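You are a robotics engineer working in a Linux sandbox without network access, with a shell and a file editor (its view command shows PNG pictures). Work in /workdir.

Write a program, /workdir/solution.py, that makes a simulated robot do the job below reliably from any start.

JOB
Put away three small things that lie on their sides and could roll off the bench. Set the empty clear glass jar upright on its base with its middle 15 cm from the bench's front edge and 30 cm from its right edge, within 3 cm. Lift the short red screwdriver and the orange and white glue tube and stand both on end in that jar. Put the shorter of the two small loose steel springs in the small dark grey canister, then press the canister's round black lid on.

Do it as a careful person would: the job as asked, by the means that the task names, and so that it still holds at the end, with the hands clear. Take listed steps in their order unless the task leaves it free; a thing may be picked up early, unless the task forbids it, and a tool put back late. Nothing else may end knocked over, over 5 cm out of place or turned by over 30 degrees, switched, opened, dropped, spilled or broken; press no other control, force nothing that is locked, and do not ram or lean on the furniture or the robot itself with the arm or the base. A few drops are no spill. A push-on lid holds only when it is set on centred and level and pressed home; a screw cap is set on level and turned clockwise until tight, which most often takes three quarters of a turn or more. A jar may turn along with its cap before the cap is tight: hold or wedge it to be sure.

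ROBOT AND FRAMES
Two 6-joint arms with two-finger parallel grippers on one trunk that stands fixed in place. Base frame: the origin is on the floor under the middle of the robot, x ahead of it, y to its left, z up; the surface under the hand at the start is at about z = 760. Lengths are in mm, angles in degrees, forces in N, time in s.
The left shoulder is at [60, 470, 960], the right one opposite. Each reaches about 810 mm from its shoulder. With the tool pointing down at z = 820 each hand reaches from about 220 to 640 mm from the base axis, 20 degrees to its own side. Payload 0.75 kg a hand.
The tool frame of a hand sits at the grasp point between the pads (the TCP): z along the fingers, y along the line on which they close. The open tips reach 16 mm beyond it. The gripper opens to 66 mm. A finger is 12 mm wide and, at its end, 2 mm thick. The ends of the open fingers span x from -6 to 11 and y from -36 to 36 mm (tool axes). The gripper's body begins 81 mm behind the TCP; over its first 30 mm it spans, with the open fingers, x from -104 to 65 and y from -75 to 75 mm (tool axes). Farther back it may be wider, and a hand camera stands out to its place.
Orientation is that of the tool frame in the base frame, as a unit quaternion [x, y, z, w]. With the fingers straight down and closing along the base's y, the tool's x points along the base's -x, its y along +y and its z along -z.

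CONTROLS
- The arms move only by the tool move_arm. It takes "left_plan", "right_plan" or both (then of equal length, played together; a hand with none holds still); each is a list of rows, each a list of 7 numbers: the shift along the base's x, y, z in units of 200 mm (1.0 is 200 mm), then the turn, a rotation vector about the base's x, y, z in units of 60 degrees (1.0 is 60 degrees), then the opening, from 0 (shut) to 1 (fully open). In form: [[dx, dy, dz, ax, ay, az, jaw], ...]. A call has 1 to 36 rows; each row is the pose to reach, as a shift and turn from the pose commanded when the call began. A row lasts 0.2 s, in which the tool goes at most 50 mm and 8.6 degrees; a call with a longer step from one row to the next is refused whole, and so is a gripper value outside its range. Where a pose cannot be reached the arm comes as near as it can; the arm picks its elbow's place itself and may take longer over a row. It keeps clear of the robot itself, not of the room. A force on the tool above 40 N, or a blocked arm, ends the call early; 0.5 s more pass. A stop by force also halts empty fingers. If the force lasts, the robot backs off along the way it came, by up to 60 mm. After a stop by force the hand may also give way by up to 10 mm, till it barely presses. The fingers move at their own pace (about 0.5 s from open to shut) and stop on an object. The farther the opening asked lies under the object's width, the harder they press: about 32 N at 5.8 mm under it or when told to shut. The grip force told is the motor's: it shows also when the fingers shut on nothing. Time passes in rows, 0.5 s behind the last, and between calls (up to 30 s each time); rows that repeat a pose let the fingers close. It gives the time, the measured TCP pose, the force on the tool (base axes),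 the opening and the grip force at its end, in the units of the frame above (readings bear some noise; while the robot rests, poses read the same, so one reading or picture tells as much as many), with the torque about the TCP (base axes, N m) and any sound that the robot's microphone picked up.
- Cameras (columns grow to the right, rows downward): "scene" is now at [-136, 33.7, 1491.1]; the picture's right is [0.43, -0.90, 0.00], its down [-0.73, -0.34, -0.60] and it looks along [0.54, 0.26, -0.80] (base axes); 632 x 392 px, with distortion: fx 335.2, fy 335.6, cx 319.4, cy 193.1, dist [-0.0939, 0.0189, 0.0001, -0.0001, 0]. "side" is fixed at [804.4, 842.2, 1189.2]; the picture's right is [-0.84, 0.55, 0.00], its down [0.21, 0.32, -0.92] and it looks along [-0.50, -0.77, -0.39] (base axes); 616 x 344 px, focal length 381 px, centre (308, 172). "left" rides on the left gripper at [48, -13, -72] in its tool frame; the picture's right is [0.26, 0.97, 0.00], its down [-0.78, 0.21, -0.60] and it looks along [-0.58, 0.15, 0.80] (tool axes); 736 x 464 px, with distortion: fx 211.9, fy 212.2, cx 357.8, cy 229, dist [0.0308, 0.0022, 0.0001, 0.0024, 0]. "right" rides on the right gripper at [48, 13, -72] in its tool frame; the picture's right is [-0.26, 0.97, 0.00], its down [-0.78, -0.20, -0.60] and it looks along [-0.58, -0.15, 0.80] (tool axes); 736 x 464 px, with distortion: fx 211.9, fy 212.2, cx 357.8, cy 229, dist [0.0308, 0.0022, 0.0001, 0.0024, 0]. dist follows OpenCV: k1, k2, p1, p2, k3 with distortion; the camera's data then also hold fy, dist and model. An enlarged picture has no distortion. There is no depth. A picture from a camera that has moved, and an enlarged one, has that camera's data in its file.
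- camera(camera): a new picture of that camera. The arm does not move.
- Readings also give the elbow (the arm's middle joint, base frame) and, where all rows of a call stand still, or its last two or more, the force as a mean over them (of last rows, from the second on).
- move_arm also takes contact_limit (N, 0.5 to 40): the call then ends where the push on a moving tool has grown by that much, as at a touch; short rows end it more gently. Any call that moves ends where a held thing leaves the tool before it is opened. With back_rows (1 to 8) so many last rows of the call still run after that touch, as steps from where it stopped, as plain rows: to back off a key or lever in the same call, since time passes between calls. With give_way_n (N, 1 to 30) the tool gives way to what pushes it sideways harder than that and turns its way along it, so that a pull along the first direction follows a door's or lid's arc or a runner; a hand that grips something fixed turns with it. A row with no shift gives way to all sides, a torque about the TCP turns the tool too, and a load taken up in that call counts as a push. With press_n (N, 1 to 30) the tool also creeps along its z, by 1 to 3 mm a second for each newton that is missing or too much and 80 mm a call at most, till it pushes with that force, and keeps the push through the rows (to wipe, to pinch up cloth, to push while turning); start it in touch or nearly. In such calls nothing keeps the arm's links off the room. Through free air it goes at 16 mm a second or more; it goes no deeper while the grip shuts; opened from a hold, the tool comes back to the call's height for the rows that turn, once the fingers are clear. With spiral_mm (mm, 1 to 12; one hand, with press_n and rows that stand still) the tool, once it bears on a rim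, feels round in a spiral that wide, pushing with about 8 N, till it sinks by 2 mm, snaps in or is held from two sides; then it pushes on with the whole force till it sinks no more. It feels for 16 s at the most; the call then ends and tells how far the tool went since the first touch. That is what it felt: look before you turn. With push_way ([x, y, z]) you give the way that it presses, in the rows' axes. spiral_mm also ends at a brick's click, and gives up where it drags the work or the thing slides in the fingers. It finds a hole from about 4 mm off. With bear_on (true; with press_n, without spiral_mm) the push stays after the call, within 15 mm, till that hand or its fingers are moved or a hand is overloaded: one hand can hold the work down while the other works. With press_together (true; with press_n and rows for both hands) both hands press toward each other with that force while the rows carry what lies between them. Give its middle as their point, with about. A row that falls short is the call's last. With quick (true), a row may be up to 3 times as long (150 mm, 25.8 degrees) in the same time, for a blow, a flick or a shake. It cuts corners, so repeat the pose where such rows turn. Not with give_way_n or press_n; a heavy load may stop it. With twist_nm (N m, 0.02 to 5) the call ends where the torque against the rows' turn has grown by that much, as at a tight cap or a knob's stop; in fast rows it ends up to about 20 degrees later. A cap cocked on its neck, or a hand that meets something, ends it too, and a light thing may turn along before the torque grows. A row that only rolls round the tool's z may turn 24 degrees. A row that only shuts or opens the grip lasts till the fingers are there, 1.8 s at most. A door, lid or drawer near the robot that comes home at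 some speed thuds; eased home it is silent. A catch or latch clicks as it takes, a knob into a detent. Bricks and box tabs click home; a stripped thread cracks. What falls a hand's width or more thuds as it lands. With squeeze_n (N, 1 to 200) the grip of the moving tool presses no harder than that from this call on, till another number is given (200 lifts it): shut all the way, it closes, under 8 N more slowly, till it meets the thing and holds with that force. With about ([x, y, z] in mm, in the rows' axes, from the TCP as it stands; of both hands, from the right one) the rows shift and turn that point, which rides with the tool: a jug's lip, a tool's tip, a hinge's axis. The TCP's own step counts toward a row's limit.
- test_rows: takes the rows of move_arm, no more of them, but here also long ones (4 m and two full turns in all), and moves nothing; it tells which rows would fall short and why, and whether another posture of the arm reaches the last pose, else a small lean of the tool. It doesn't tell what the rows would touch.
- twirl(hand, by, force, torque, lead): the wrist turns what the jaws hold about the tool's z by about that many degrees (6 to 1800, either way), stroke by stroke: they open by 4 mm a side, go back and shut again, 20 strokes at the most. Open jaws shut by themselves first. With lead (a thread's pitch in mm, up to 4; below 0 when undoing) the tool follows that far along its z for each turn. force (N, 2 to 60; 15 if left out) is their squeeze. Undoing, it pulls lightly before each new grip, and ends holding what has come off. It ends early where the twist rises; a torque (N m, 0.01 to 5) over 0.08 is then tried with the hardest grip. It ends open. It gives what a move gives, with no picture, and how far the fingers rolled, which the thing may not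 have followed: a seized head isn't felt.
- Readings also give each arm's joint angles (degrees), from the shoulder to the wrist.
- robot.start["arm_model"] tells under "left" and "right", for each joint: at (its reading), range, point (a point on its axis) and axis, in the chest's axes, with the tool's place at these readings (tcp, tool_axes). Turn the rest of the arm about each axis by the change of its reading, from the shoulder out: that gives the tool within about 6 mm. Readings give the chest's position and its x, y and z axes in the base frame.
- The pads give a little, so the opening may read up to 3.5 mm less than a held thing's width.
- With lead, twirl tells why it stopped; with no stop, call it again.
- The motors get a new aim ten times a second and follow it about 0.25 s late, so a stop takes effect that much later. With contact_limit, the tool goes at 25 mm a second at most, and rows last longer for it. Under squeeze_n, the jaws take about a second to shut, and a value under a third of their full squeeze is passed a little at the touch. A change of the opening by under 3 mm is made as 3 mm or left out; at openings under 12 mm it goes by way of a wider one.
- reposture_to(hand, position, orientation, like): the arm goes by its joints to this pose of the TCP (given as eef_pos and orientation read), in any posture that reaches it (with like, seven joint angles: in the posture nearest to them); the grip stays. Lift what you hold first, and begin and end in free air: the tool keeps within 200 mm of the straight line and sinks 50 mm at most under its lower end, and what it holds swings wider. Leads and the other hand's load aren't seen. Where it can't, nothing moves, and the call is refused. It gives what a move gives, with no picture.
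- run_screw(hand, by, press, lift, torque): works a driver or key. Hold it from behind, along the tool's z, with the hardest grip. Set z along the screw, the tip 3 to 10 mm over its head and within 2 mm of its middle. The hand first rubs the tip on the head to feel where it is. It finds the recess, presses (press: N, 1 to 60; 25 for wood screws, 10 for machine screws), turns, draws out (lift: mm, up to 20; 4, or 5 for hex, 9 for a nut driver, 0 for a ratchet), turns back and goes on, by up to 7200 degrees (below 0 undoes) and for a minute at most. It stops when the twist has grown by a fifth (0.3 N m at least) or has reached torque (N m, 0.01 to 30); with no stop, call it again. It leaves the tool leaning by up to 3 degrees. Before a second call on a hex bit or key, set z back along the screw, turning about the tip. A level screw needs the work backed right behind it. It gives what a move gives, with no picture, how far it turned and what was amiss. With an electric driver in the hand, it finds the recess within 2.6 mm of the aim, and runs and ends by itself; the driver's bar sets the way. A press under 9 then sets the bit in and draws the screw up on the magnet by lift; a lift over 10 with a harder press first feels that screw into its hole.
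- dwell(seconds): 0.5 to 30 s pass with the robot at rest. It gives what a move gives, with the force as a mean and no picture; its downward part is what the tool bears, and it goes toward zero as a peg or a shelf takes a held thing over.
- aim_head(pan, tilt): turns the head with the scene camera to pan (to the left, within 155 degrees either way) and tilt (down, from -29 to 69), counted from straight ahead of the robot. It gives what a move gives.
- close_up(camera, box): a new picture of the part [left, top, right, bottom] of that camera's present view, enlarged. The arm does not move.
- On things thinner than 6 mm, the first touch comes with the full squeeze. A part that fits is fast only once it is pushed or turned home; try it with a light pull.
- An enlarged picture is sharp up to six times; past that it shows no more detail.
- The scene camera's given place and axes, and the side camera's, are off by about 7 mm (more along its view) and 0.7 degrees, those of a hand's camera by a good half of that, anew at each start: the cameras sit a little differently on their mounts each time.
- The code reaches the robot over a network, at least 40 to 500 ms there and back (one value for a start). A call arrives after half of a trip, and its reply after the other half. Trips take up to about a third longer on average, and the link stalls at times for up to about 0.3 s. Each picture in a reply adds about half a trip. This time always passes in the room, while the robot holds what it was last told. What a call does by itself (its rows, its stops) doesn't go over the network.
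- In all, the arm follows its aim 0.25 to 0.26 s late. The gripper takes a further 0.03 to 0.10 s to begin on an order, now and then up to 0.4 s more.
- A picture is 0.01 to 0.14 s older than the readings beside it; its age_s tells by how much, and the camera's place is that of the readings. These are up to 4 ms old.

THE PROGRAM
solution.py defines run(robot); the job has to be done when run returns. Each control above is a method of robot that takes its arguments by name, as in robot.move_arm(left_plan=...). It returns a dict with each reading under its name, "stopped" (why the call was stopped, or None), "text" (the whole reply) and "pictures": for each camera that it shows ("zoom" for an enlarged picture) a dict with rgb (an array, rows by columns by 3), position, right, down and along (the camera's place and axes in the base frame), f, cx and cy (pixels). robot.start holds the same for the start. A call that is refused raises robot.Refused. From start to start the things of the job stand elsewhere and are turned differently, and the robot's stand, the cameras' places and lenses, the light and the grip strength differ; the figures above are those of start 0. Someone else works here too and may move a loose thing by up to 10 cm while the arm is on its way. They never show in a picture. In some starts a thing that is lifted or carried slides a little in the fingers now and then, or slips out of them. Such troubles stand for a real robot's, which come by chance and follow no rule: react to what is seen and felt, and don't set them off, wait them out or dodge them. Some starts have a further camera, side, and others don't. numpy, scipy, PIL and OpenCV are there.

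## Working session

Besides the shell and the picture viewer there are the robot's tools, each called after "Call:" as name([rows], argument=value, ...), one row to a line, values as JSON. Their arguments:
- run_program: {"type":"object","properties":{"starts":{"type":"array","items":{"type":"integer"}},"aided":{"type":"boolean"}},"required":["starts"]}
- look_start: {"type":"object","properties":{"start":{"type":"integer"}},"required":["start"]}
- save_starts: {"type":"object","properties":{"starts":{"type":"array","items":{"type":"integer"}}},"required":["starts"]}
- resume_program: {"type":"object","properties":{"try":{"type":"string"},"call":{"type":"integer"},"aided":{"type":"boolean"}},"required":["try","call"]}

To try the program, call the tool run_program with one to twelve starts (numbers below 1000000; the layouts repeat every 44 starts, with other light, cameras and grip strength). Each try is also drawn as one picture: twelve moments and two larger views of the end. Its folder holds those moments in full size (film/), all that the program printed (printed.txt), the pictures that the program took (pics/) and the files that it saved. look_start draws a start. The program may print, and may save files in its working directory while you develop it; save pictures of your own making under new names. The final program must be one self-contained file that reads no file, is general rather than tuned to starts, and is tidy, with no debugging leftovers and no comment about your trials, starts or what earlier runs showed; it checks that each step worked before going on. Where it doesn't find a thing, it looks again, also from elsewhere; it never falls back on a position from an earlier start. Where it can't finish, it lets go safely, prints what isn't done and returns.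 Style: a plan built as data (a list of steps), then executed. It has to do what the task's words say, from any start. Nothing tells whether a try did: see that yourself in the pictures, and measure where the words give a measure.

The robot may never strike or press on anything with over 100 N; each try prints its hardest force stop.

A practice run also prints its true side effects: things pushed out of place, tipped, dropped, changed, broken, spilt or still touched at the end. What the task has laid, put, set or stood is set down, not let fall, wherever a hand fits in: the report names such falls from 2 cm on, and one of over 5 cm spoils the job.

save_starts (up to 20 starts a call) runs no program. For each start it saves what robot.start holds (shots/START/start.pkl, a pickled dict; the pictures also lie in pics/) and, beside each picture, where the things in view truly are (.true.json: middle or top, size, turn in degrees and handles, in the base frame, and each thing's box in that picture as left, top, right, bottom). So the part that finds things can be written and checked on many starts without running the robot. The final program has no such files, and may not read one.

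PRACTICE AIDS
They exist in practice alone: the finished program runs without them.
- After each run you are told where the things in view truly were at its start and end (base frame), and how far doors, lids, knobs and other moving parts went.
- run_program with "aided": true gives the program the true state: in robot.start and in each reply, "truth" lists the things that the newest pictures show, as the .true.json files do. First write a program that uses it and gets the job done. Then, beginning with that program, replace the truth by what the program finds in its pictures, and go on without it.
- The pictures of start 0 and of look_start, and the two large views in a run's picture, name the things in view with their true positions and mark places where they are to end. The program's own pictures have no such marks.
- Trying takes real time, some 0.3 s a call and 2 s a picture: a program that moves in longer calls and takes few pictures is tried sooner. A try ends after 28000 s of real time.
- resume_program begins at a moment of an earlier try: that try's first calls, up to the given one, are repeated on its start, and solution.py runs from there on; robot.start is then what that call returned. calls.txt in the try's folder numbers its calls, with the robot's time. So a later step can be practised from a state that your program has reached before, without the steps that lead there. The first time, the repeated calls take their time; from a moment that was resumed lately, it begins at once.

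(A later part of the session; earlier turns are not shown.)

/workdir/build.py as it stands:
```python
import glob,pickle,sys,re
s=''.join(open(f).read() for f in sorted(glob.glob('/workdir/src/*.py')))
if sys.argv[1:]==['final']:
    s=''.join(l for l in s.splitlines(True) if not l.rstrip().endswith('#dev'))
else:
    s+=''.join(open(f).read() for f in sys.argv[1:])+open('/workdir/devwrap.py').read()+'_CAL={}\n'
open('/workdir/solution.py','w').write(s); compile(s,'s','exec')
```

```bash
            if not arm and not self.can_take(giver, thing, errand):
                arm = self.pick_lying(self.arms, thing, errand)
            if arm is taker:
                self.lay_down(taker, giver)
            if not giver.load:
                self.pick_lying([giver], thing, errand)
            arm = self.hand_over(giver, errand, lean)
        self.lower_into(arm, vessel, errand)

    def can_take(self, arm, thing, errand):
        with contextlib.suppress(Unreachable):
            return bool(self.easiest(self.grasps(arm, thing, errand.picks[0]), f'take the {thing.name}', 40))
        return False

    def choose_taker(self, thing, vessel, errand):
        """The hand that is to lower the thing into its vessel, and its lean there."""
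        options, holder = [], self.holder(thing)
        for arm in self.arms:
            direct = holder is self.other(arm) if holder else self.can_take(self.other(arm), thing, errand)
            for (cost, heading, foot), lean in itertools.product(self.ways_in(arm, errand), range(12, 46, 3)):
                tool = pads_at(facing(heading, lean), foot + UP * errand.hold)
                tool = raised(tool, tool[2, 3] + self.too_deep(tool, errand))
                options.append((cost + errand.stiff * (lean - 12) + 20 * (not direct), [(arm, tool)], (arm, lean)))
        return self.easiest(options, f'reach into the {vessel.name}', 200)

    def hand_over(self, giver, errand, lean):
        """Pass the load to the other hand, which takes its upper end at an angle of lean to its axis."""
        taker, thing = self.other(giver), giver.load.thing
        tilt = np.degrees(np.arccos(giver.load.axis[2]))
        spread = np.clip(180 + lean - tilt, 112, 150)

        def taking(heading):
            slant = np.degrees(np.arctan2(thing.axis @ flat(heading), thing.axis[2]))
            return pads_at(facing(heading + 180, spread + tilt - 180 + slant), thing.at(errand.hold))

        options = []
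        for back, left, height, turn, share in itertools.product(
                (140, 110, 170), (210, 250, 180), (150, 175), (0, -15, 15), (0, -6, 6)):
            heading = (-90 if giver.name == 'left' else 90) + turn
            tool = pads_at(facing(heading, spread / 2 + share), self.bench.at(back, left, height))
            giver.load.follow(tool)
            cost = abs(turn) / 8 + abs(share) / 4 + (height - 150 + abs(back - 140) + abs(left - 210)) / 30
            options.append((cost, [(giver, tool), (taker, taking(heading))], (tool, heading)))
        giver.load.follow(giver.pose)
        tool, heading = self.easiest(options, f'pass the {thing.name} on')
        self.body.jaws(taker, thing.width(errand.hold) + 16)
        self.bring(giver, tool)
        self.travel(taker, backed(taking(heading), 45))
        for distance, within in ((20, 1.5), (0, 1.0)):
            self.inspect(giver, 'left', 'right', 'scene')
            self.settle(taker, backed(taking(heading), distance), within)
        self.grip(taker, thing, thing.width(errand.hold), errand.force)
        self.release(giver, 14)
        self.move(giver, backed(giver.pose, 50), stride=15)
        self.check_load(taker)
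        self.inspect(taker, 'left', 'right', 'scene')
        return taker

    def crowding(self, vessel, tool, gap, *points):
        """The cost of coming down to a pose too near what stands in a vessel."""
        sections = fingers(gap).reshape(2, -1, 4, 3)
        edges = np.linspace(sections[:, :3], sections[:, 1:4], 4).reshape(-1, 3)
        points = np.concatenate([apply(tool, edges), *points])
        points = np.concatenate([points + UP * height for height in (0, 12, 25, 40)])
        return sum(2 * max(4 - thing.distance(points).min(), 0) ** 2 for thing in self.contents(vessel))

    def ways_in(self, arm, errand):
        """(cost, heading, foot) for the ways in which a hand may stand a thing in its vessel."""
        thing, vessel = copy.copy(self.things[errand.thing]), self.things[errand.vessel]
        usual, floor = self.heading(arm, vessel.middle), vessel.at(FLOOR)
        if not self.contents(vessel):
            return [(abs(turn) / 8, usual + turn, floor - flat(usual + turn) * errand.aside)
                    for turn in (0, -15, 15, -30, 30, -50, 50, -75, 75)]
        ways = []
        for side, turn in itertools.product(range(0, 360, 10), (0, -30, 30, -90, 90, 180)):
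            foot = floor + flat(side) * errand.aside
            thing.middle, thing.axis = foot + UP * thing.length / 2, UP
            tool = pads_at(facing(side + turn, 12), thing.at(errand.hold))
            gap = thing.width(errand.hold) + errand.opening / 2
            room = min(other.distance(thing.middle[None])[0] for other in self.contents(vessel))
            ways.append((self.crowding(vessel, tool, gap, thing.rim_points()) + abs(turn) / 15 - room / 2 + 9,
                         side + turn, foot))
        return sorted(ways, key=lambda way: way[0])[:40]

    def too_deep(self, tool, errand):
        """By how much the fingers at a pose go deeper into the vessel than they may."""
        vessel = self.things[errand.vessel]
        return max(vessel.at(vessel.length)[2] - errand.depth - lowest(tool, fingers(0)), 0)

    def lower_into(self, arm, vessel, errand):
        """Lower the load upright into a vessel, let go, and see that it stays there."""
        thing = arm.load.thing

        def choose():
            options = []
            for (cost, heading, foot), tilt in itertools.product(self.ways_in(arm, errand), (0, 5, 10)):
                tool = arm.load.upright(heading, foot, tilt)
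                tool = shifted(tool, UP * self.too_deep(tool, errand))
                options.append((cost + 4 * tilt + angle_between(tool, arm.pose) / 30, [(arm, tool)], tool))
            return self.easiest(options, f'reach into the {vessel.name}', 200)

        tool = self.bring_over(arm, vessel, choose)
        if not self.jar_placed():
            raise Trouble('the jar has been moved')
        self.settle(arm, shifted(tool, UP * self.headroom(arm, vessel, tool)), 1.0)
        self.settle(arm, shifted(tool, UP * 10), 1.2)
        if self.touch_down(arm, tool, 0.5) > 8:
            raise Trouble(f'the {thing.name} did not go into the {vessel.name}')
        self.body.zoom(arm.name, vessel.middle, 55)  #dev
        self.note('held', self.true(thing), 'vessel', self.true(vessel))  #dev
        self.release(arm, errand.opening)
        if thing.length < vessel.length - errand.depth - FLOOR:
            self.body.jaws(arm, 0)
        self.rise(arm, 80, stride=12)
        self.look_into(vessel, thing, arm)
        self.note('after', self.true(thing), 'vessel', self.true(vessel))  #dev
        if not thing.vessel:
            raise Trouble(f'the {thing.name} did not stay in the {vessel.name}')

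    def look_into(self, vessel, thing, arm):
        """See whether a thing is in a vessel; in the jar it has to stand or lean on its end."""
        self.body.jaws(arm, 50)
        if vessel is self.things['canister']:
            arm = self.look_from_above(vessel, 90)
            self.refit(vessel, arm)
            self.locate(vessel)
            score = glint(self.pictures(vessel, [arm.name])[0], vessel)
            self.note('glint', round(score, 2))  #dev
            thing.known = score > 0.0
            thing.middle, thing.axis = vessel.at(FLOOR + thing.length / 2), UP
        else:
            views = self.pictures(vessel, [arm.name, 'scene'], 65)
            middle, axis, score = fit_on_end(thing, views, vessel.at(FLOOR), thing.at(0))
            self.note('on end', thing.name, round(score, 2), 'vs truth', self.off(thing, middle, axis), views, thing, middle, axis)  #dev
            thing.known = score > 0.1 and np.linalg.norm((middle - vessel.middle)[:2]) < vessel.radius
            if thing.known:
                thing.middle, thing.axis = middle, axis
        thing.vessel = vessel if thing.known else None

    # ---- lid

    def lid_on(self):
        return self.things['lid'].vessel is self.things['canister']

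    def close_canister(self):
        lid, canister = self.things['lid'], self.things['canister']
        self.locate(canister)
        arm = self.holder(lid) or self.pick_lid()

        def choose():
            tools = [arm.load.upright(self.heading(arm, canister.middle) + turn, canister.at(canister.length))
                     for turn in range(-60, 61, 15)]
            return self.easiest([(angle_between(tool, arm.pose) / 15, [(arm, tool)], tool) for tool in tools],
                                'reach the canister', 200)

        tool = self.bring_over(arm, canister, choose)
        self.settle(arm, shifted(tool, UP * 10), 1.5)
        self.settle(arm, shifted(tool, UP * 3), 0.6)
        self.note('before', self.true(lid), 'vessel', self.true(canister))  #dev
        self.body.sounds = ''
        self.touch_down(arm, tool, 2.0)
        self.body.press(arm, 16, spiral_mm=4)
        self.note('pressed', self.body.sounds, self.body.reply['stopped'], difference(arm.pose, tool)[0], self.true(lid), 'vessel', self.true(canister))  #dev
        self.check_load(arm)
        if 'snap' not in self.body.sounds:
            raise Trouble('the lid did not snap on')
        canister.middle = np.r_[lid.middle[:2], canister.middle[2]]
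        lid.vessel, lid.base = canister, TABLE + LID_SEAT
        self.release(arm, 14)
        self.rise(arm, 60)
        self.note('after', self.true(lid), 'vessel', self.true(canister))  #dev

    def pick_lid(self):
        """Take the lid by its sides with a hand that also reaches the canister; returns that hand."""
        lid, canister = self.things['lid'], self.things['canister']

        def holding(arm, place, turn, pitch):
            heading, lean = self.heading(arm, place) + turn, np.radians(pitch)
            corner = FINGER[0, 1] * (UP * np.sin(lean) + flat(heading) * np.cos(lean) * min(pitch / 25, 1))
            return pads_at(facing(heading, pitch), place + corner + UP * 0.5)

        def choose():
            options = []
            for arm, pitch, first, last in itertools.product(
                    self.arms, range(0, 41, 5), (0, -30, 30, -60, 60), (0, -30, 30)):
                start, end = holding(arm, lid.at(0), first, pitch), holding(arm, canister.at(LID_SEAT), last, pitch)
                near = self.clearance(apply(start, fingers(50)[:, :12].reshape(-1, 3)), lid).min()
                options.append((pitch / 3 + abs(first) / 10 + abs(last) / 10 + max(8 - near, 0) ** 2 / 2,
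                                [(arm, start), (arm, end)], (arm, start)))
            arm, start = self.easiest(options, 'bring the lid to the canister')
            self.body.jaws(arm, 50)
            return arm, start

        arm, tool = self.home_in(lid, choose, (80, 30))
        self.settle(arm, shifted(tool, UP * 10), 0.9)
        self.take_from_bench(arm, lid, tool, 2 * lid.radius, 200)
        return arm

    # ---- the end, and trouble

    def was_reviewed(self):
        return self.reviewed

    def review(self):
        """Look at the result once more; what is amiss then counts as not done."""
        jar, lid = self.things['jar'], self.things['lid']
        if not self.refit(lid, self.look_from_above(lid)):
            lid.vessel, self.things['canister'].known = None, False
        arm = self.look_from_above(jar, 150)
        if self.refit(jar, arm):
            for thing in self.contents(jar):
                self.look_into(jar, thing, arm)
        self.reviewed = True

    def back_off(self):
        """Bring both hands out into free air; a jar is first set down where it is."""
        jar = self.things['jar']
        for arm in sorted(self.arms, key=lambda arm: arm.load is not None):
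            with contextlib.suppress(Trouble):
                if self.holder(jar) is arm:
                    self.touch_down(arm, shifted(arm.pose, -UP * (jar.at(0)[2] - TABLE)), 1.5)
                    self.release(arm, 14)
                if not arm.load and np.linalg.norm(arm.pose[:3, 3] - self.other(arm).pose[:3, 3]) < 120:
                    self.move(arm, backed(arm.pose, 60), stride=15)
                elif arm.pose[2, 3] < TABLE + 170:
                    self.rise(arm, TABLE + 180 - arm.pose[2, 3], stride=12)

    def finish(self):
        """Set down whatever is still held and take the hands away."""
        for arm in self.arms if self.bench else ():
            with contextlib.suppress(Trouble):
                if arm.load:
                    self.lay_down(arm)
                self.park(arm)


SCREWDRIVER = Errand('screwdriver', 'jar', picks=(42, 44, 39), hold=67, force=200,
                     aside=11.5, depth=25, opening=14, stiff=0.4)
TUBE = Errand('tube', 'jar', picks=(20, 18, 24), hold=47, force=20,
              aside=14, depth=25, opening=6, stiff=1.5)
SPRING = Errand('spring', 'canister', picks=(6, 7, 5), hold=20.5, force=15,
                aside=0, depth=5.5, opening=5.5, stiff=0.8)

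Step = collections.namedtuple('Step', 'what action done details')
PLAN = [Step('look over the bench', Job.look_over_bench, Job.bench_known, ()),
        Step('set the jar at its place', Job.place_jar, Job.jar_placed, ()),
        Step('stand the screwdriver in the jar', Job.stow, Job.stowed, (SCREWDRIVER,)),
        Step('stand the glue tube in the jar', Job.stow, Job.stowed, (TUBE,)),
        Step('put the short spring in the canister', Job.stow, Job.stowed, (SPRING,)),
        Step('press the lid on the canister', Job.close_canister, Job.lid_on, ()),
        Step('look over the result', Job.review, Job.was_reviewed, ())]
TRIES = 6


def run(robot):
    """Work on the first step that is not done, until all are or one has had all its tries."""
    job, tries = Job(robot), collections.Counter()
    while True:
        undone = [step for step in PLAN if not step.done(job, *step.details)]
        if not undone or tries[undone[0].what] == TRIES:
            break
        step, job.reviewed = undone[0], False
        tries[step.what] += 1
        job.note('==', step.what)  #dev
        try:
            step.action(job, *step.details)
        except Trouble as trouble:
            print(f'Could not {step.what} at this try: {trouble}.')
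            job.note('TROUBLE', trouble)  #dev
            job.back_off()
    job.finish()
    for step in undone:
        print(f'Not done: {step.what}.')
E
python3 - <<'E'
def sub(p,*pairs):
    s=open(p).read()
    for a,b in pairs:
        assert s.count(a)==1,(p,a,s.count(a))
        s=s.replace(a,b)
    open(p,'w').write(s)
sub('src/a_core.py',('import copy\n','import contextlib\nimport copy\n'))
sub('src/f_hands.py',('''    def clearance(self, points):''','''    def clearance(self, points, but=None):'''),("if thing.known and not self.holder(thing)], 0)","if thing.known and thing is not but and not self.holder(thing)], 0)"))
open('devwrap.py','a').write('''def _angles(s,t):
    y=t[:3,1]; h=heading_of(y)-90; f=flat(h)
    return f"h{(h+180)%360-180:.0f} p{np.degrees(np.arctan2(t[:3,2]@f,-t[2,2])):.0f} r{np.degrees(np.arcsin(y[2])):.0f}"
Hands.angles=_angles
''')
E
cat > dry.py <<'E'
# kinematic dry run: ideal robot, things where the layout has them
exec(open('off.py').read())
exec(open('devwrap.py').read().split('def _angles')[1].join(['def _angles','']))
from tab import truth
s=int(sys.argv[1]); body,views=load(f'014_start{s}'); V=[v for v in views if v.index<76 and (v.zoom or v.camera!='scene')]; B=Bench(V); T0=truth(s)
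N={'jar':'glass jar','canister':'canister','lid':'canister lid','screwdriver':'short screwdriver','tube':'glue tube','spring':'short spring'}
sh=np.array(T0['workbench end']['top'])-[300,0,760]; B.forget(np.array(T0["canister"]["centre"]),35); B.forget(np.array(T0["glass jar"]["centre"]),49); B.forget(sh+[320,-110,760],36)
class Dry(Job):
    def note(s,*a):
        if a[0] not in ('  settle','down','grip','after','before','pressed','held','touch',''): out.append(' '.join(str(x) for x in a).replace('np.float64','')[:170])
    def true(s,t): return ''
    def refit(s,*a): return True
    def inspect(s,*a): pass
    def look_into(s,v,t,a):
        if v.name=='canister': s.look_from_above(v,90); t.middle=v.at(18)
        t.vessel=v
    def grip(s,arm,thing,w,f,**k): arm.gap=w; arm.load=Load(thing,arm.pose)
def go(arm,*targets,stride=40,**k):
    path=body.route(arm,targets,stride); arm.told,arm.joints=path[-1]
    for t,j in path:
        if arm.room(j)<10: out.append(f'!! room {arm.name} {np.degrees(j).round()}'); break
def jaws(arm,g,**k): arm.gap=g
def press(*a,**k): body.sounds='snap'
body.call=lambda *a,**k:None; body.go=go; body.jaws=jaws; body.zoom=lambda *a:None; body.press=press; body.reply={'text':'','stopped':None}
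def setup(lay):
    T=truth(lay)
    J=Dry(Fake(body.robot.start)); J.body=body; J.arms=list(body.arms.values()); J.bench=B
    for a in J.arms: a.load=None; go(a,PARK[a.name])
    for n,hd,c in (('jar',0,None),('canister',0,None),('lid',0,[320,-110]),('screwdriver',7,[584,402]),('tube',-68,[587,441]),('spring',21,[586,304])):
        c=T[N[n]]['centre'][:2] if c is None else c+sh[:2]; t=J.things[n]; t.middle,t.axis=t.resting(c[0],c[1],np.radians(hd)); t.known=True
    return J
if __name__=='__main__':
  for lay in map(int,sys.argv[2:] or [s]):
    out=[]; t=time.time(); J=setup(lay)
    try:
        for a in J.arms: J.feel_bench(a)
        for st in PLAN[1:]: t1=time.time(); st.action(J,*st.details); out.append(f'== {st.what} {st.done(J,*st.details)} {time.time()-t1:.0f}s')
        J.finish()
    except Trouble as e: out.append('TROUBLE '+str(e))
    print(lay,round(time.time()-t),'s:','\n'.join(out))
E
export OMP_NUM_THREADS=1; python3 dry.py 24
```

```text
24 34 s: touch the bench cost 4.1 [('left', 'h-48 p15 r0', 29, 25)]
touch the bench cost 7.5 [('right', 'h53 p15 r0', 27, 35)]
carry the jar cost 24.2 [('right', 'h44 p40 r0', 31, 30), ('right', 'h57 p40 r0', 19, 41)]
find a way for the jar cost 17.0 [('right', 'h44 p40 r0', 33, 53), ('right', 'h51 p40 r0', 28, 99), ('right', 'h57 p40 r0', 21, 57)]
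== set the jar at its place True 2s
take the screwdriver cost 40 False
take the screwdriver cost 24.9 [('left', 'h7 p5 r-7', 17, 19)]
reach into the glass jar cost 16.2 [('right', 'h57 p42 r0', 26, 58)]
take the screwdriver cost 24.9 [('left', 'h7 p5 r-7', 17, 19)]
take the screwdriver cost 24.9 [('left', 'h7 p5 r-7', 17, 19)]
pass the screwdriver on cost 1.0 [('left', 'h-90 p71 r0', 42, 55), ('right', 'h90 p71 r0', 44, 43)]
reach into the glass jar cost 5.6 [('right', 'h57 p42 r0', 26, 57)]
look at the glass jar cost 29.2 [('right', 'h57 p42 r0', 40, 134)]
reach into the glass jar cost 4.2 [('right', 'h57 p42 r0', 26, 57)]
== stand the screwdriver in the jar True 4s
take the glue tube cost 40 False
take the glue tube cost 15.2 [('left', 'h-68 p5 r14', 23, 20)]
reach into the glass jar cost 24.8 [('left', 'h50 p12 r0', 27, 26)]
take the glue tube cost 40 False
take the glue tube cost 15.2 [('left', 'h-68 p5 r14', 23, 20)]
set the glue tube down cost 24.0 [('left', 'h29 p5 r-10', 24, 20), ('right', 'h29 p10 r0', 24, 33)]
take the glue tube cost 1.9 [('right', 'h29 p20 r0', 30, 51)]
pass the glue tube on cost 1.0 [('right', 'h90 p61 r0', 43, 44), ('left', 'h-90 p61 r0', 48, 76)]
reach into the glass jar cost 9.6 [('left', 'h50 p12 r0', 27, 26)]
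look at the glass jar cost 3.5 [('left', 'h50 p12 r0', 33, 129)]
reach into the glass jar cost 4.8 [('left', 'h50 p12 r0', 27, 26)]
== stand the glue tube in the jar True 12s
take the short spring cost 40 False
take the short spring cost 40 False
reach into the canister cost 20.3 [('left', 'h-50 p12 r0', 45, 19)]
take the short spring cost 40 False
take the short spring cost 60.3 [('left', 'h21 p5 r0', 9, 15)]
!! room left [16. 60. 43. -2. 74. 41.]
!! room left [16. 61. 43. -2. 74. 41.]
!! room left [16. 60. 43. -2. 74. 41.]
set the short spring down cost 34.5 [('left', 'h29 p5 r-10', 24, 18), ('right', 'h29 p10 r0', 24, 33)]
take the short spring cost 5.3 [('right', 'h29 p10 r0', 26, 38)]
pass the short spring on cost 0.8 [('right', 'h90 p56 r0', 42, 30), ('left', 'h-90 p56 r0', 46, 102)]
reach into the canister cost 2.3 [('left', 'h-50 p12 r0', 45, 19)]
look at the canister cost 2.2 [('left', 'h-50 p12 r0', 45, 61)]
reach into the canister cost 0.3 [('left', 'h-50 p12 r0', 45, 19)]
look at the canister cost 1.1 [('left', 'h-50 p0 r0', 36, 59)]
== put the short spring in the canister True 12s
bring the lid to the canister cost 25.9 [('right', 'h19 p40 r0', 38, 35), ('right', 'h64 p40 r0', 22, 49)]
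reach the canister cost 12.2 [('right', 'h64 p40 r0', 22, 50)]
look at the canister cost 16.2 [('right', 'h64 p40 r0', 25, 62)]
reach the canister cost 9.3 [('right', 'h64 p40 r0', 22, 50)]
== press the lid on the canister True 2s
look at the canister lid cost 3.0 [('left', 'h-50 p0 r0', 38, 99)]
look at the glass jar cost 4.6 [('left', 'h-46 p0 r0', 33, 170)]
== look over the result True 1s
```

```bash
cd /workdir && export OMP_NUM_THREADS=1 && python3 build.py && wc -l src/* solution.py && cat src/a_core.py src/b_robot.py
```

```text
   323 src/a_core.py
   146 src/b_robot.py
   191 src/c_calib.py
   324 src/d_vision.py
    77 src/e_bench.py
   379 src/f_hands.py
   492 src/g_job.py
  1988 solution.py
  3920 total
"""Put the screwdriver and the glue tube in the jar and the short spring in the canister.

The arms' readings are off by joint offsets, so the program first calibrates both arms and
the cameras against each other from pictures of the bench. All later poses are true poses in
the base frame (mm, radians unless a name says degrees), held as 4 x 4 matrices.
"""
import collections
import contextlib
import copy
import itertools

import cv2
import numpy as np
from scipy import ndimage
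from scipy.spatial import ConvexHull
from scipy.spatial.transform import Rotation

TABLE = 760.0
UP = np.array([0.0, 0.0, 1.0])
OPEN = 66.0
PADS = np.array([3.0, 0.0, 16.0])  # middle between the ends of the fingers, in the tool frame
# Cross sections of one finger: tool z, half width along x, inner and outer face along y.
FINGER = np.array([[16, 5.5, 0, 1.6], [0, 11, 1.4, 8], [-20, 18, 3.2, 17],
                   [-40, 26, 5, 25], [-55, 30, 6.3, 27], [-78, 30, 6.3, 27]])


class Trouble(Exception):
    """A step did not work out."""


# ---------------------------------------------------------------- geometry

def unit(v):
    v = np.asarray(v, float)
    return v / np.linalg.norm(v, axis=-1, keepdims=True)


def rot(vector):
    return cv2.Rodrigues(np.asarray(vector, float))[0]


def rotvec(matrix):
    return Rotation.from_matrix(matrix[:3, :3]).as_rotvec()


def pose(rotation, position):
    matrix = np.eye(4)
    matrix[:3, :3], matrix[:3, 3] = rotation, position
    return matrix


def inverse(matrix):
    return pose(matrix[:3, :3].T, -matrix[:3, :3].T @ matrix[:3, 3])


def apply(matrix, points):
    return np.asarray(points, float) @ matrix[:3, :3].T + matrix[:3, 3]


def shifted(matrix, by):
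    return pose(matrix[:3, :3], matrix[:3, 3] + by)


def difference(target, now):
    """Shift and turn (base axes) that lead from one pose to another."""
    return target[:3, 3] - now[:3, 3], rotvec(target[:3, :3] @ now[:3, :3].T)


def blend(first, last, share):
    shift, turn = difference(last, first)
    return pose(rot(turn * share) @ first[:3, :3], first[:3, 3] + shift * share)


def flat(degrees):
    """The level direction with this heading."""
    a = np.radians(degrees)
    return np.array([np.cos(a), np.sin(a), 0.0])


def heading_of(vector):
    return np.degrees(np.arctan2(vector[1], vector[0]))


def facing(heading, pitch=0.0, spin=0.0):
    """Tool axes: fingers down, swung forward by pitch along heading, spun about themselves."""
    return (rot(UP * np.radians(heading)) @ rot([0, -np.radians(pitch), 0])
            @ np.diag([-1.0, 1.0, -1.0]) @ rot(UP * np.radians(spin)))


def pads_at(rotation, point):
    """The tool pose that has the middle of the fingertips' ends at a point."""
    return pose(rotation, point - rotation @ PADS)


def skew(v):
    return np.cross(np.eye(3), np.asarray(v)[..., None, :])


def fingers(gap):
    """Corners of the cross sections of both fingers in the tool frame."""
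    return np.array([[[PADS[0] + sx * half, side * (gap / 2 + y), z]
                      for z, half, *faces in FINGER for sx in (-1, 1) for y in faces]
                     for side in (-1, 1)])


def block(*ranges):
    """Points all through a box."""
    return np.array(list(itertools.product(*(np.linspace(low, high, int((high - low) / 20) + 2)
                                             for low, high in ranges))))


# The rest of a hand in the tool frame: finger rail, camera, camera bracket and wrist.
HAND = [block((-30, 30), (-75, 75), (-111, -78)), block((30, 65), (-32, 32), (-111, -77)),
        block((-104, -30), (-25, 25), (-135, -81)), block((-30, 30), (-32, 32), (-225, -111))]


# ---------------------------------------------------------------- cameras

class View:
    """One picture with its camera model."""

    def __init__(self, picture, camera, joints=None):
        self.rgb = np.ascontiguousarray(picture['rgb'])
        self.camera, self.joints = camera, joints
        axes = np.array([picture['right'], picture['down'], picture['along']], float).T
        self.told = pose(Rotation.from_matrix(axes).as_matrix(), picture['position'])
        self.pose = self.told
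        self.focal = np.array([picture['f'], picture.get('fy', picture['f'])], float)
        self.middle = np.array([picture['cx'], picture['cy']], float)
        dist = picture.get('dist')
        self.dist = np.zeros(5) if dist is None else np.array(dist, float)
        self.size = np.array(self.rgb.shape[1::-1])
        self.free = np.full(self.rgb.shape[:2], 255, np.uint8)
        self.blockers = []

    @property
    def place(self):
        return self.pose[:3, 3]

    def project(self, points):
        """Pixels of base-frame points; far outside the picture for those behind the camera."""
        q = (np.asarray(points, float) - self.place) @ self.pose[:3, :3]
        depth = np.maximum(q[..., 2], 1e-3)
        x, y = np.clip(q[..., 0] / depth, -4, 4), np.clip(q[..., 1] / depth, -4, 4)
        if self.dist.any():
            k1, k2, p1, p2, k3 = self.dist
            r2 = x * x + y * y
            gain = 1 + r2 * (k1 + r2 * (k2 + r2 * k3))
            x, y = (x * gain + 2 * p1 * x * y + p2 * (r2 + 2 * x * x),
                    y * gain + 2 * p2 * x * y + p1 * (r2 + 2 * y * y))
        return np.stack([x, y], -1) * self.focal + self.middle

    def sample(self, image, points, smooth=True):
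        """Values of an image of this view at base-frame points (0 outside the picture)."""
        pixels = self.project(points).astype(np.float32)
        count = pixels.size // 2
        grid = np.zeros((-(-count // 1024) * 1024, 2), np.float32)
        grid[:count] = pixels.reshape(-1, 2)
        found = cv2.remap(image, grid.reshape(-1, 1024, 2), None,
                          cv2.INTER_LINEAR if smooth else cv2.INTER_NEAREST)
        tail = image.shape[2:]
        return found.reshape((-1,) + tail)[:count].reshape(pixels.shape[:-1] + tail)

    def sees(self, points):
        return self.sample(self.free, points, smooth=False) > 0

    def scale(self, points):
        """Pixels per mm at these points."""
        return self.focal[0] / np.maximum((points - self.place) @ self.pose[:3, 2], 20)

    def crop(self, point, radius):
        """The part of the view that shows a ball round a point, or None."""
        pixels = self.project(point + radius * np.array(list(itertools.product((-1, 1), repeat=3))))
        low = np.clip(pixels.min(0), 0, self.size).astype(int)
        high = np.clip(pixels.max(0), 0, self.size).astype(int)
        if (high - low).min() < 8:
            return None
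        part = copy.copy(self)
        window = slice(low[1], high[1]), slice(low[0], high[0])
        part.rgb, part.free = self.rgb[window].copy(), self.free[window].copy()
        part.middle, part.size = self.middle - low, high - low
        return part

    def balance(self):
        """Scale the colours so that the bench top comes out an even light grey."""
        grid = plane_grid((240, 680), (-160, 460), TABLE, 4)
        colours = np.float32(self.sample(self.rgb, grid)[self.sees(grid)])
        colours = colours[colours.min(1) > np.maximum(0.7 * colours.max(1), 70)]
        if len(colours) > 40:
            white = np.median(colours[colours.sum(1) >= np.median(colours.sum(1))], 0)
            self.rgb = np.uint8(np.clip(self.rgb * (200 / np.maximum(white, 90)), 0, 255))

    def hide(self, points, margin=0.0):
        """Note a convex body that hides what lies behind it."""
        ahead = points[unit(points - self.place) @ self.pose[:3, 2] > 0.1]
        if len(ahead) >= 3:
            self.blockers.append(ConvexHull(points).equations - [0, 0, 0, margin])
            hull = cv2.convexHull(np.int32(np.clip(self.project(ahead), -9000, 9000)))
            cv2.fillConvexPoly(self.free, hull, 0)
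            cv2.polylines(self.free, [hull], True, 0, int(2 * margin * self.scale(ahead[0])) + 1)

    def shows(self, points, border):
        """Which points lie inside the picture by border pixels, with no known body before them."""
        pixels = self.project(points)
        shown = ((pixels > border) & (pixels < self.size - 1 - border)).all(1)
        for faces in self.blockers:
            rate = (points - self.place) @ faces[:, :3].T + 1e-9
            share = -(faces[:, :3] @ self.place + faces[:, 3]) / rate
            enters, leaves = np.where(rate < 0, share, 0).max(1), np.where(rate > 0, share, 1).min(1)
            shown &= enters >= np.minimum(leaves, 1)
        return shown


def plane_grid(x_range, y_range, z, step):
    """Points of a level grid; rows run along y, columns along x."""
    x, y = np.meshgrid(np.arange(*x_range, step), np.arange(*y_range, step))
    return np.stack([x, y, np.full_like(x, z)], -1).astype(float)


# ---------------------------------------------------------------- arms

class Arm:
    """Kinematics of one arm, with the calibrated difference between read and true pose."""
    JOINTS = [0, 1, 3, 4, 5, 6]

    def __init__(self, name, start):
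        model = start['arm_model'][name]
        chest = pose(np.array(start['chest axes']).T, start['chest position'])
        pick = lambda key: np.array([model[key][j] for j in self.JOINTS], float)
        self.name = name
        self.axes = unit(pick('axis')) @ chest[:3, :3].T
        self.points = apply(chest, pick('point'))
        self.zero, self.limits = np.radians(pick('at')), np.radians(pick('range'))
        tool_axes = Rotation.from_matrix(np.array(model['tool_axes']).T).as_matrix()
        self.tool = chest @ pose(tool_axes, model['tcp'])
        self.offsets = np.zeros(8)
        self.read(start)
        self.commanded, self.jaw = self.told, self.gap / OPEN
        self.lead, self.bias, self.doubt = np.zeros(6), np.zeros(6), 1.0
        self.load = None

    def read(self, reply):
        name = self.name
        self.joints = np.radians(reply[name + '_joint angles'])[self.JOINTS]
        self.told = pose(Rotation.from_quat(reply[name + '_orientation']).as_matrix(),
                         reply[name + '_eef_pos'])
        self.gap = reply[name + '_finger_gap']
        self.force = np.array(reply[name + '_contact_force'])

    def chain(self, joints):
        """Joint axes, points on them and the tool pose."""
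        turn, shift = np.eye(3), np.zeros(3)
        axes, points = np.empty((6, 3)), np.empty((6, 3))
        for j, angle in enumerate(joints - self.zero):
            axes[j], points[j] = turn @ self.axes[j], turn @ self.points[j] + shift
            turn = turn @ rot(self.axes[j] * angle)
            shift = points[j] - turn @ self.points[j]
        return axes, points, pose(turn, shift) @ self.tool

    def error_terms(self, joints):
        """Joint errors per calibration number: six offsets, sag of shoulder and elbow."""
        axes, points, tool = self.chain(joints)
        hand = apply(tool, [0, 0, -130])
        terms = np.c_[np.eye(6), np.zeros((6, 2))]
        for k, j in enumerate((1, 2)):
            terms[j, 6 + k] = axes[j] @ np.cross(hand - points[j], -UP) / 300
        return terms

    def correction(self, joints):
        """The rigid motion that takes read poses to true ones in this posture."""
        true = joints + self.error_terms(joints) @ self.offsets
        return self.chain(true)[2] @ inverse(self.chain(joints)[2])

    @property
    def pose(self):
        return self.correction(self.joints) @ self.told

    def solve(self, target, seed):
        """Joint angles near the seed that give this read pose, or None."""
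        joints = np.array(seed, float)
        for _ in range(40):
            axes, points, tool = self.chain(joints)
            shift, turn = difference(target, tool)
            if np.linalg.norm(shift) < 0.02 and np.linalg.norm(turn) < 2e-4:
                return joints
            jacobian = np.r_[np.cross(axes, tool[:3, 3] - points).T, 200 * axes.T]
            step = np.linalg.solve(jacobian.T @ jacobian + 4 * np.eye(6),
                                   jacobian.T @ np.r_[shift, 200 * turn])
            joints += step * min(1.0, 0.5 / np.abs(step).max())
        return None

    def posture(self, target, margin=3.0):
        """Read joint angles for a true pose (elbow up, wrist bent down), or None."""
        wrist = apply(target, [0, 0, -200]) - self.points[0]
        seed = np.radians([0, 20, 75, 0, 85, 0])
        now = self.chain(seed)[1][4] - self.points[0]
        seed[0] += self.axes[0, 2] * np.radians(heading_of(wrist) - heading_of(now))
        axes, _, tool = self.chain(seed)
        seed[5] += axes[5] @ rotvec(target[:3, :3] @ tool[:3, :3].T)
        joints = self.solve(target, seed)
        if joints is None:
            return None
        joints -= self.error_terms(joints) @ self.offsets
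        joints = (joints + np.pi) % (2 * np.pi) - np.pi
        return joints if self.room(joints) > margin and joints[4] > 0.15 else None

    def command_for(self, told, joints):
        """The command that brings the arm to a read pose against its friction and sag.

        Each joint's lead runs from -1 to 1 over the band in which its friction holds it still.
        """
        tool = self.chain(joints)[2]
        load = np.hypot(*(apply(tool, [0, 0, -150]) - self.points[1])[:2]) / 500
        lag = self.lead * [0.1, 0.72 + 0.45 * load, 0.45, 0.05, 0.2, 0.15]
        lag[1] -= 1.3 * load
        aim = self.chain(joints + np.radians(lag))[2] @ inverse(tool) @ told
        return pose(rot(self.bias[3:]) @ aim[:3, :3], aim[:3, 3] + self.bias[:3])

    def room(self, joints):
        """Degrees to the nearest joint limit; a stretched elbow counts as one."""
        spare = np.degrees(np.minimum(joints - self.limits[:, 0], self.limits[:, 1] - joints))
        spare[2] -= 14
        return spare.min()


class Body:
    """Moves the arms to true poses and takes calibrated pictures."""

    def __init__(self, robot):
        self.robot = robot
        self.arms = {name: Arm(name, robot.start) for name in ('left', 'right')}
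        self.mounts = {name: np.zeros(6) for name in ('left', 'right', 'scene')}
        self.lenses = {name: View(robot.start['pictures'][name], name) for name in self.mounts}
        self.on_hand = {name: inverse(arm.told) @ self.lenses[name].told
                        for name, arm in self.arms.items()}
        self.reply, self.sounds = robot.start, ''

    def call(self, control, **arguments):
        try:
            self.reply = getattr(self.robot, control)(**arguments)
        except self.robot.Refused as refusal:
            raise Trouble(f'{control} was refused: {refusal}')
        for arm in self.arms.values():
            arm.read(self.reply)
        self.sounds += str(self.reply.get('heard', ''))
        return self.reply

    # ---- pictures

    def locate(self, view):
        """Give a view its calibrated camera pose."""
        mount = self.mounts[view.camera]
        view.pose = view.told @ pose(rot(mount[:3]), mount[3:])
        if view.joints is not None:
            view.pose = self.arms[view.camera].correction(view.joints) @ view.pose
        return view

    def finish(self, picture, camera):
        arm = self.arms.get(camera)
        view = self.locate(View(picture, camera, arm.joints.copy() if arm else None))
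        for other in self.arms.values():
            for points in fingers(other.gap):
                view.hide(apply(other.pose, points[points[:, 2] > -60]), 1.2)
            for points in HAND if other is not arm else ():
                view.hide(apply(other.pose, points))
        view.balance()
        return view

    def look(self, camera):
        self.lenses[camera] = self.finish(self.robot.camera(camera=camera)['pictures'][camera], camera)
        return self.lenses[camera]

    def eye(self, camera, tool=None):
        """The camera's model at its present place, or with its hand at a true pose."""
        view = copy.copy(self.lenses[camera])
        view.free, view.blockers = np.full_like(view.free, 255), []
        if camera in self.arms:
            mount = self.mounts[camera]
            tool = self.arms[camera].pose if tool is None else tool
            view.pose = tool @ self.on_hand[camera] @ pose(rot(mount[:3]), mount[3:])
        return view

    def zoom(self, camera, point, radius):
        """An enlarged picture of a ball round a point."""
        view = self.eye(camera)
        rim = point + radius * np.r_[view.pose[:3, :2].T, -view.pose[:3, :2].T]
        pixels = view.project(rim)
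        share = np.clip((np.ptp(pixels, axis=0) / view.size).max(), 1 / 6, 0.9)
        span = np.ceil(view.size * share)
        corner = np.clip(np.round(pixels.mean(0) - span / 2), 0, view.size - 1 - span)
        box = [int(n) for n in (*corner, *(corner + span))]
        return self.finish(self.robot.close_up(camera=camera, box=box)['pictures']['zoom'], camera)

    # ---- motion

    def play(self, arm, poses, **options):
        """Run commanded poses as rows; returns why the call stopped, or None."""
        rows, last = [], arm.commanded
        for target in poses:
            shift, turn = difference(target, last)
            count = int(max(np.linalg.norm(shift) / 48, np.degrees(np.linalg.norm(turn)) / 8.2)) + 1
            rows += [blend(last, target, (k + 1) / count) for k in range(count)]
            last = target
        for first in range(0, len(rows), 36):
            part = rows[first:first + 36]
            steps = [difference(target, arm.commanded) for target in part]
            plan = [[*map(float, shift / 200), *map(float, np.degrees(turn) / 60), float(arm.jaw)]
                    for shift, turn in steps]
            stopped = self.call('move_arm', **{arm.name + '_plan': plan}, **options)['stopped']
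            if stopped:
                arm.commanded, arm.doubt = arm.told, 1.0
                return stopped
            arm.commanded = part[-1]
        return None

    def route(self, arm, targets, stride):
        """Read poses and joints along straight lines through true poses."""
        path, now, joints = [], arm.told, arm.solve(arm.told, arm.joints)
        joints = arm.joints if joints is None else joints
        for target in targets:
            goal = arm.posture(target, margin=0)
            if goal is None:
                raise Trouble(f'the {arm.name} hand cannot reach {target[:3, 3].round()}')
            end = inverse(arm.correction(goal)) @ target
            exact = arm.solve(end, goal)
            goal = goal if exact is None else exact
            shift = end[:3, 3] - now[:3, 3]
            between = lambda share: arm.chain(joints + (goal - joints) * share)[2]
            sweep = sum(np.linalg.norm(difference(between((k + 1) / 6), between(k / 6))[1])
                        for k in range(6))
            count = int(np.ceil(max(np.linalg.norm(shift) / stride, np.degrees(sweep) / 6.5, 1)))
            seed = joints
            for share in np.arange(1, count + 1) / count:
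                turn = between(share) if sweep > 0.2 and share < 1 else blend(now, end, share)
                told = pose(turn[:3, :3], now[:3, 3] + shift * share)
                exact = arm.solve(told, seed)
                seed = joints + (goal - joints) * share if exact is None else exact
                path.append((told, seed))
            now, joints = end, goal
        return path

    def go(self, arm, *targets, stride=40.0, free=True, **options):
        """Move through true poses; in free air the miss at the end corrects later commands."""
        path = self.route(arm, targets, stride)
        poses, last = [], arm.solve(arm.told, arm.joints)
        for told, joints in path:
            step = joints - (arm.joints if last is None else last)
            arm.lead = np.clip(arm.lead + step / np.radians(0.08), -1, 1)
            poses.append(arm.command_for(told, joints))
            last = joints
        stopped = self.play(arm, poses + poses[-1:], **options)
        if free and not stopped:
            shift, turn = difference(path[-1][0], arm.told)
            arm.bias += arm.doubt * np.r_[np.clip(shift, -15, 15), np.clip(turn, -0.03, 0.03) / 2]
            arm.doubt = 0.55
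        return stopped

    def press(self, arm, force, **options):
        """Creep down and push with a force; returns how far the tool sank."""
        before = arm.told
        if not self.play(arm, [arm.commanded] * 15, press_n=force, push_way=[0, 0, -1], **options):
            arm.commanded, arm.doubt = shifted(arm.commanded, UP * (arm.told - before)[2, 3]), 1.0
        return before[2, 3] - arm.told[2, 3]

    def jaws(self, arm, gap, **options):
        """Set the opening in mm and wait for the fingers."""
        arm.jaw = np.clip(gap / OPEN, 0, 1)
        self.play(arm, [arm.commanded] * 2, **options)
        return arm.gap
```

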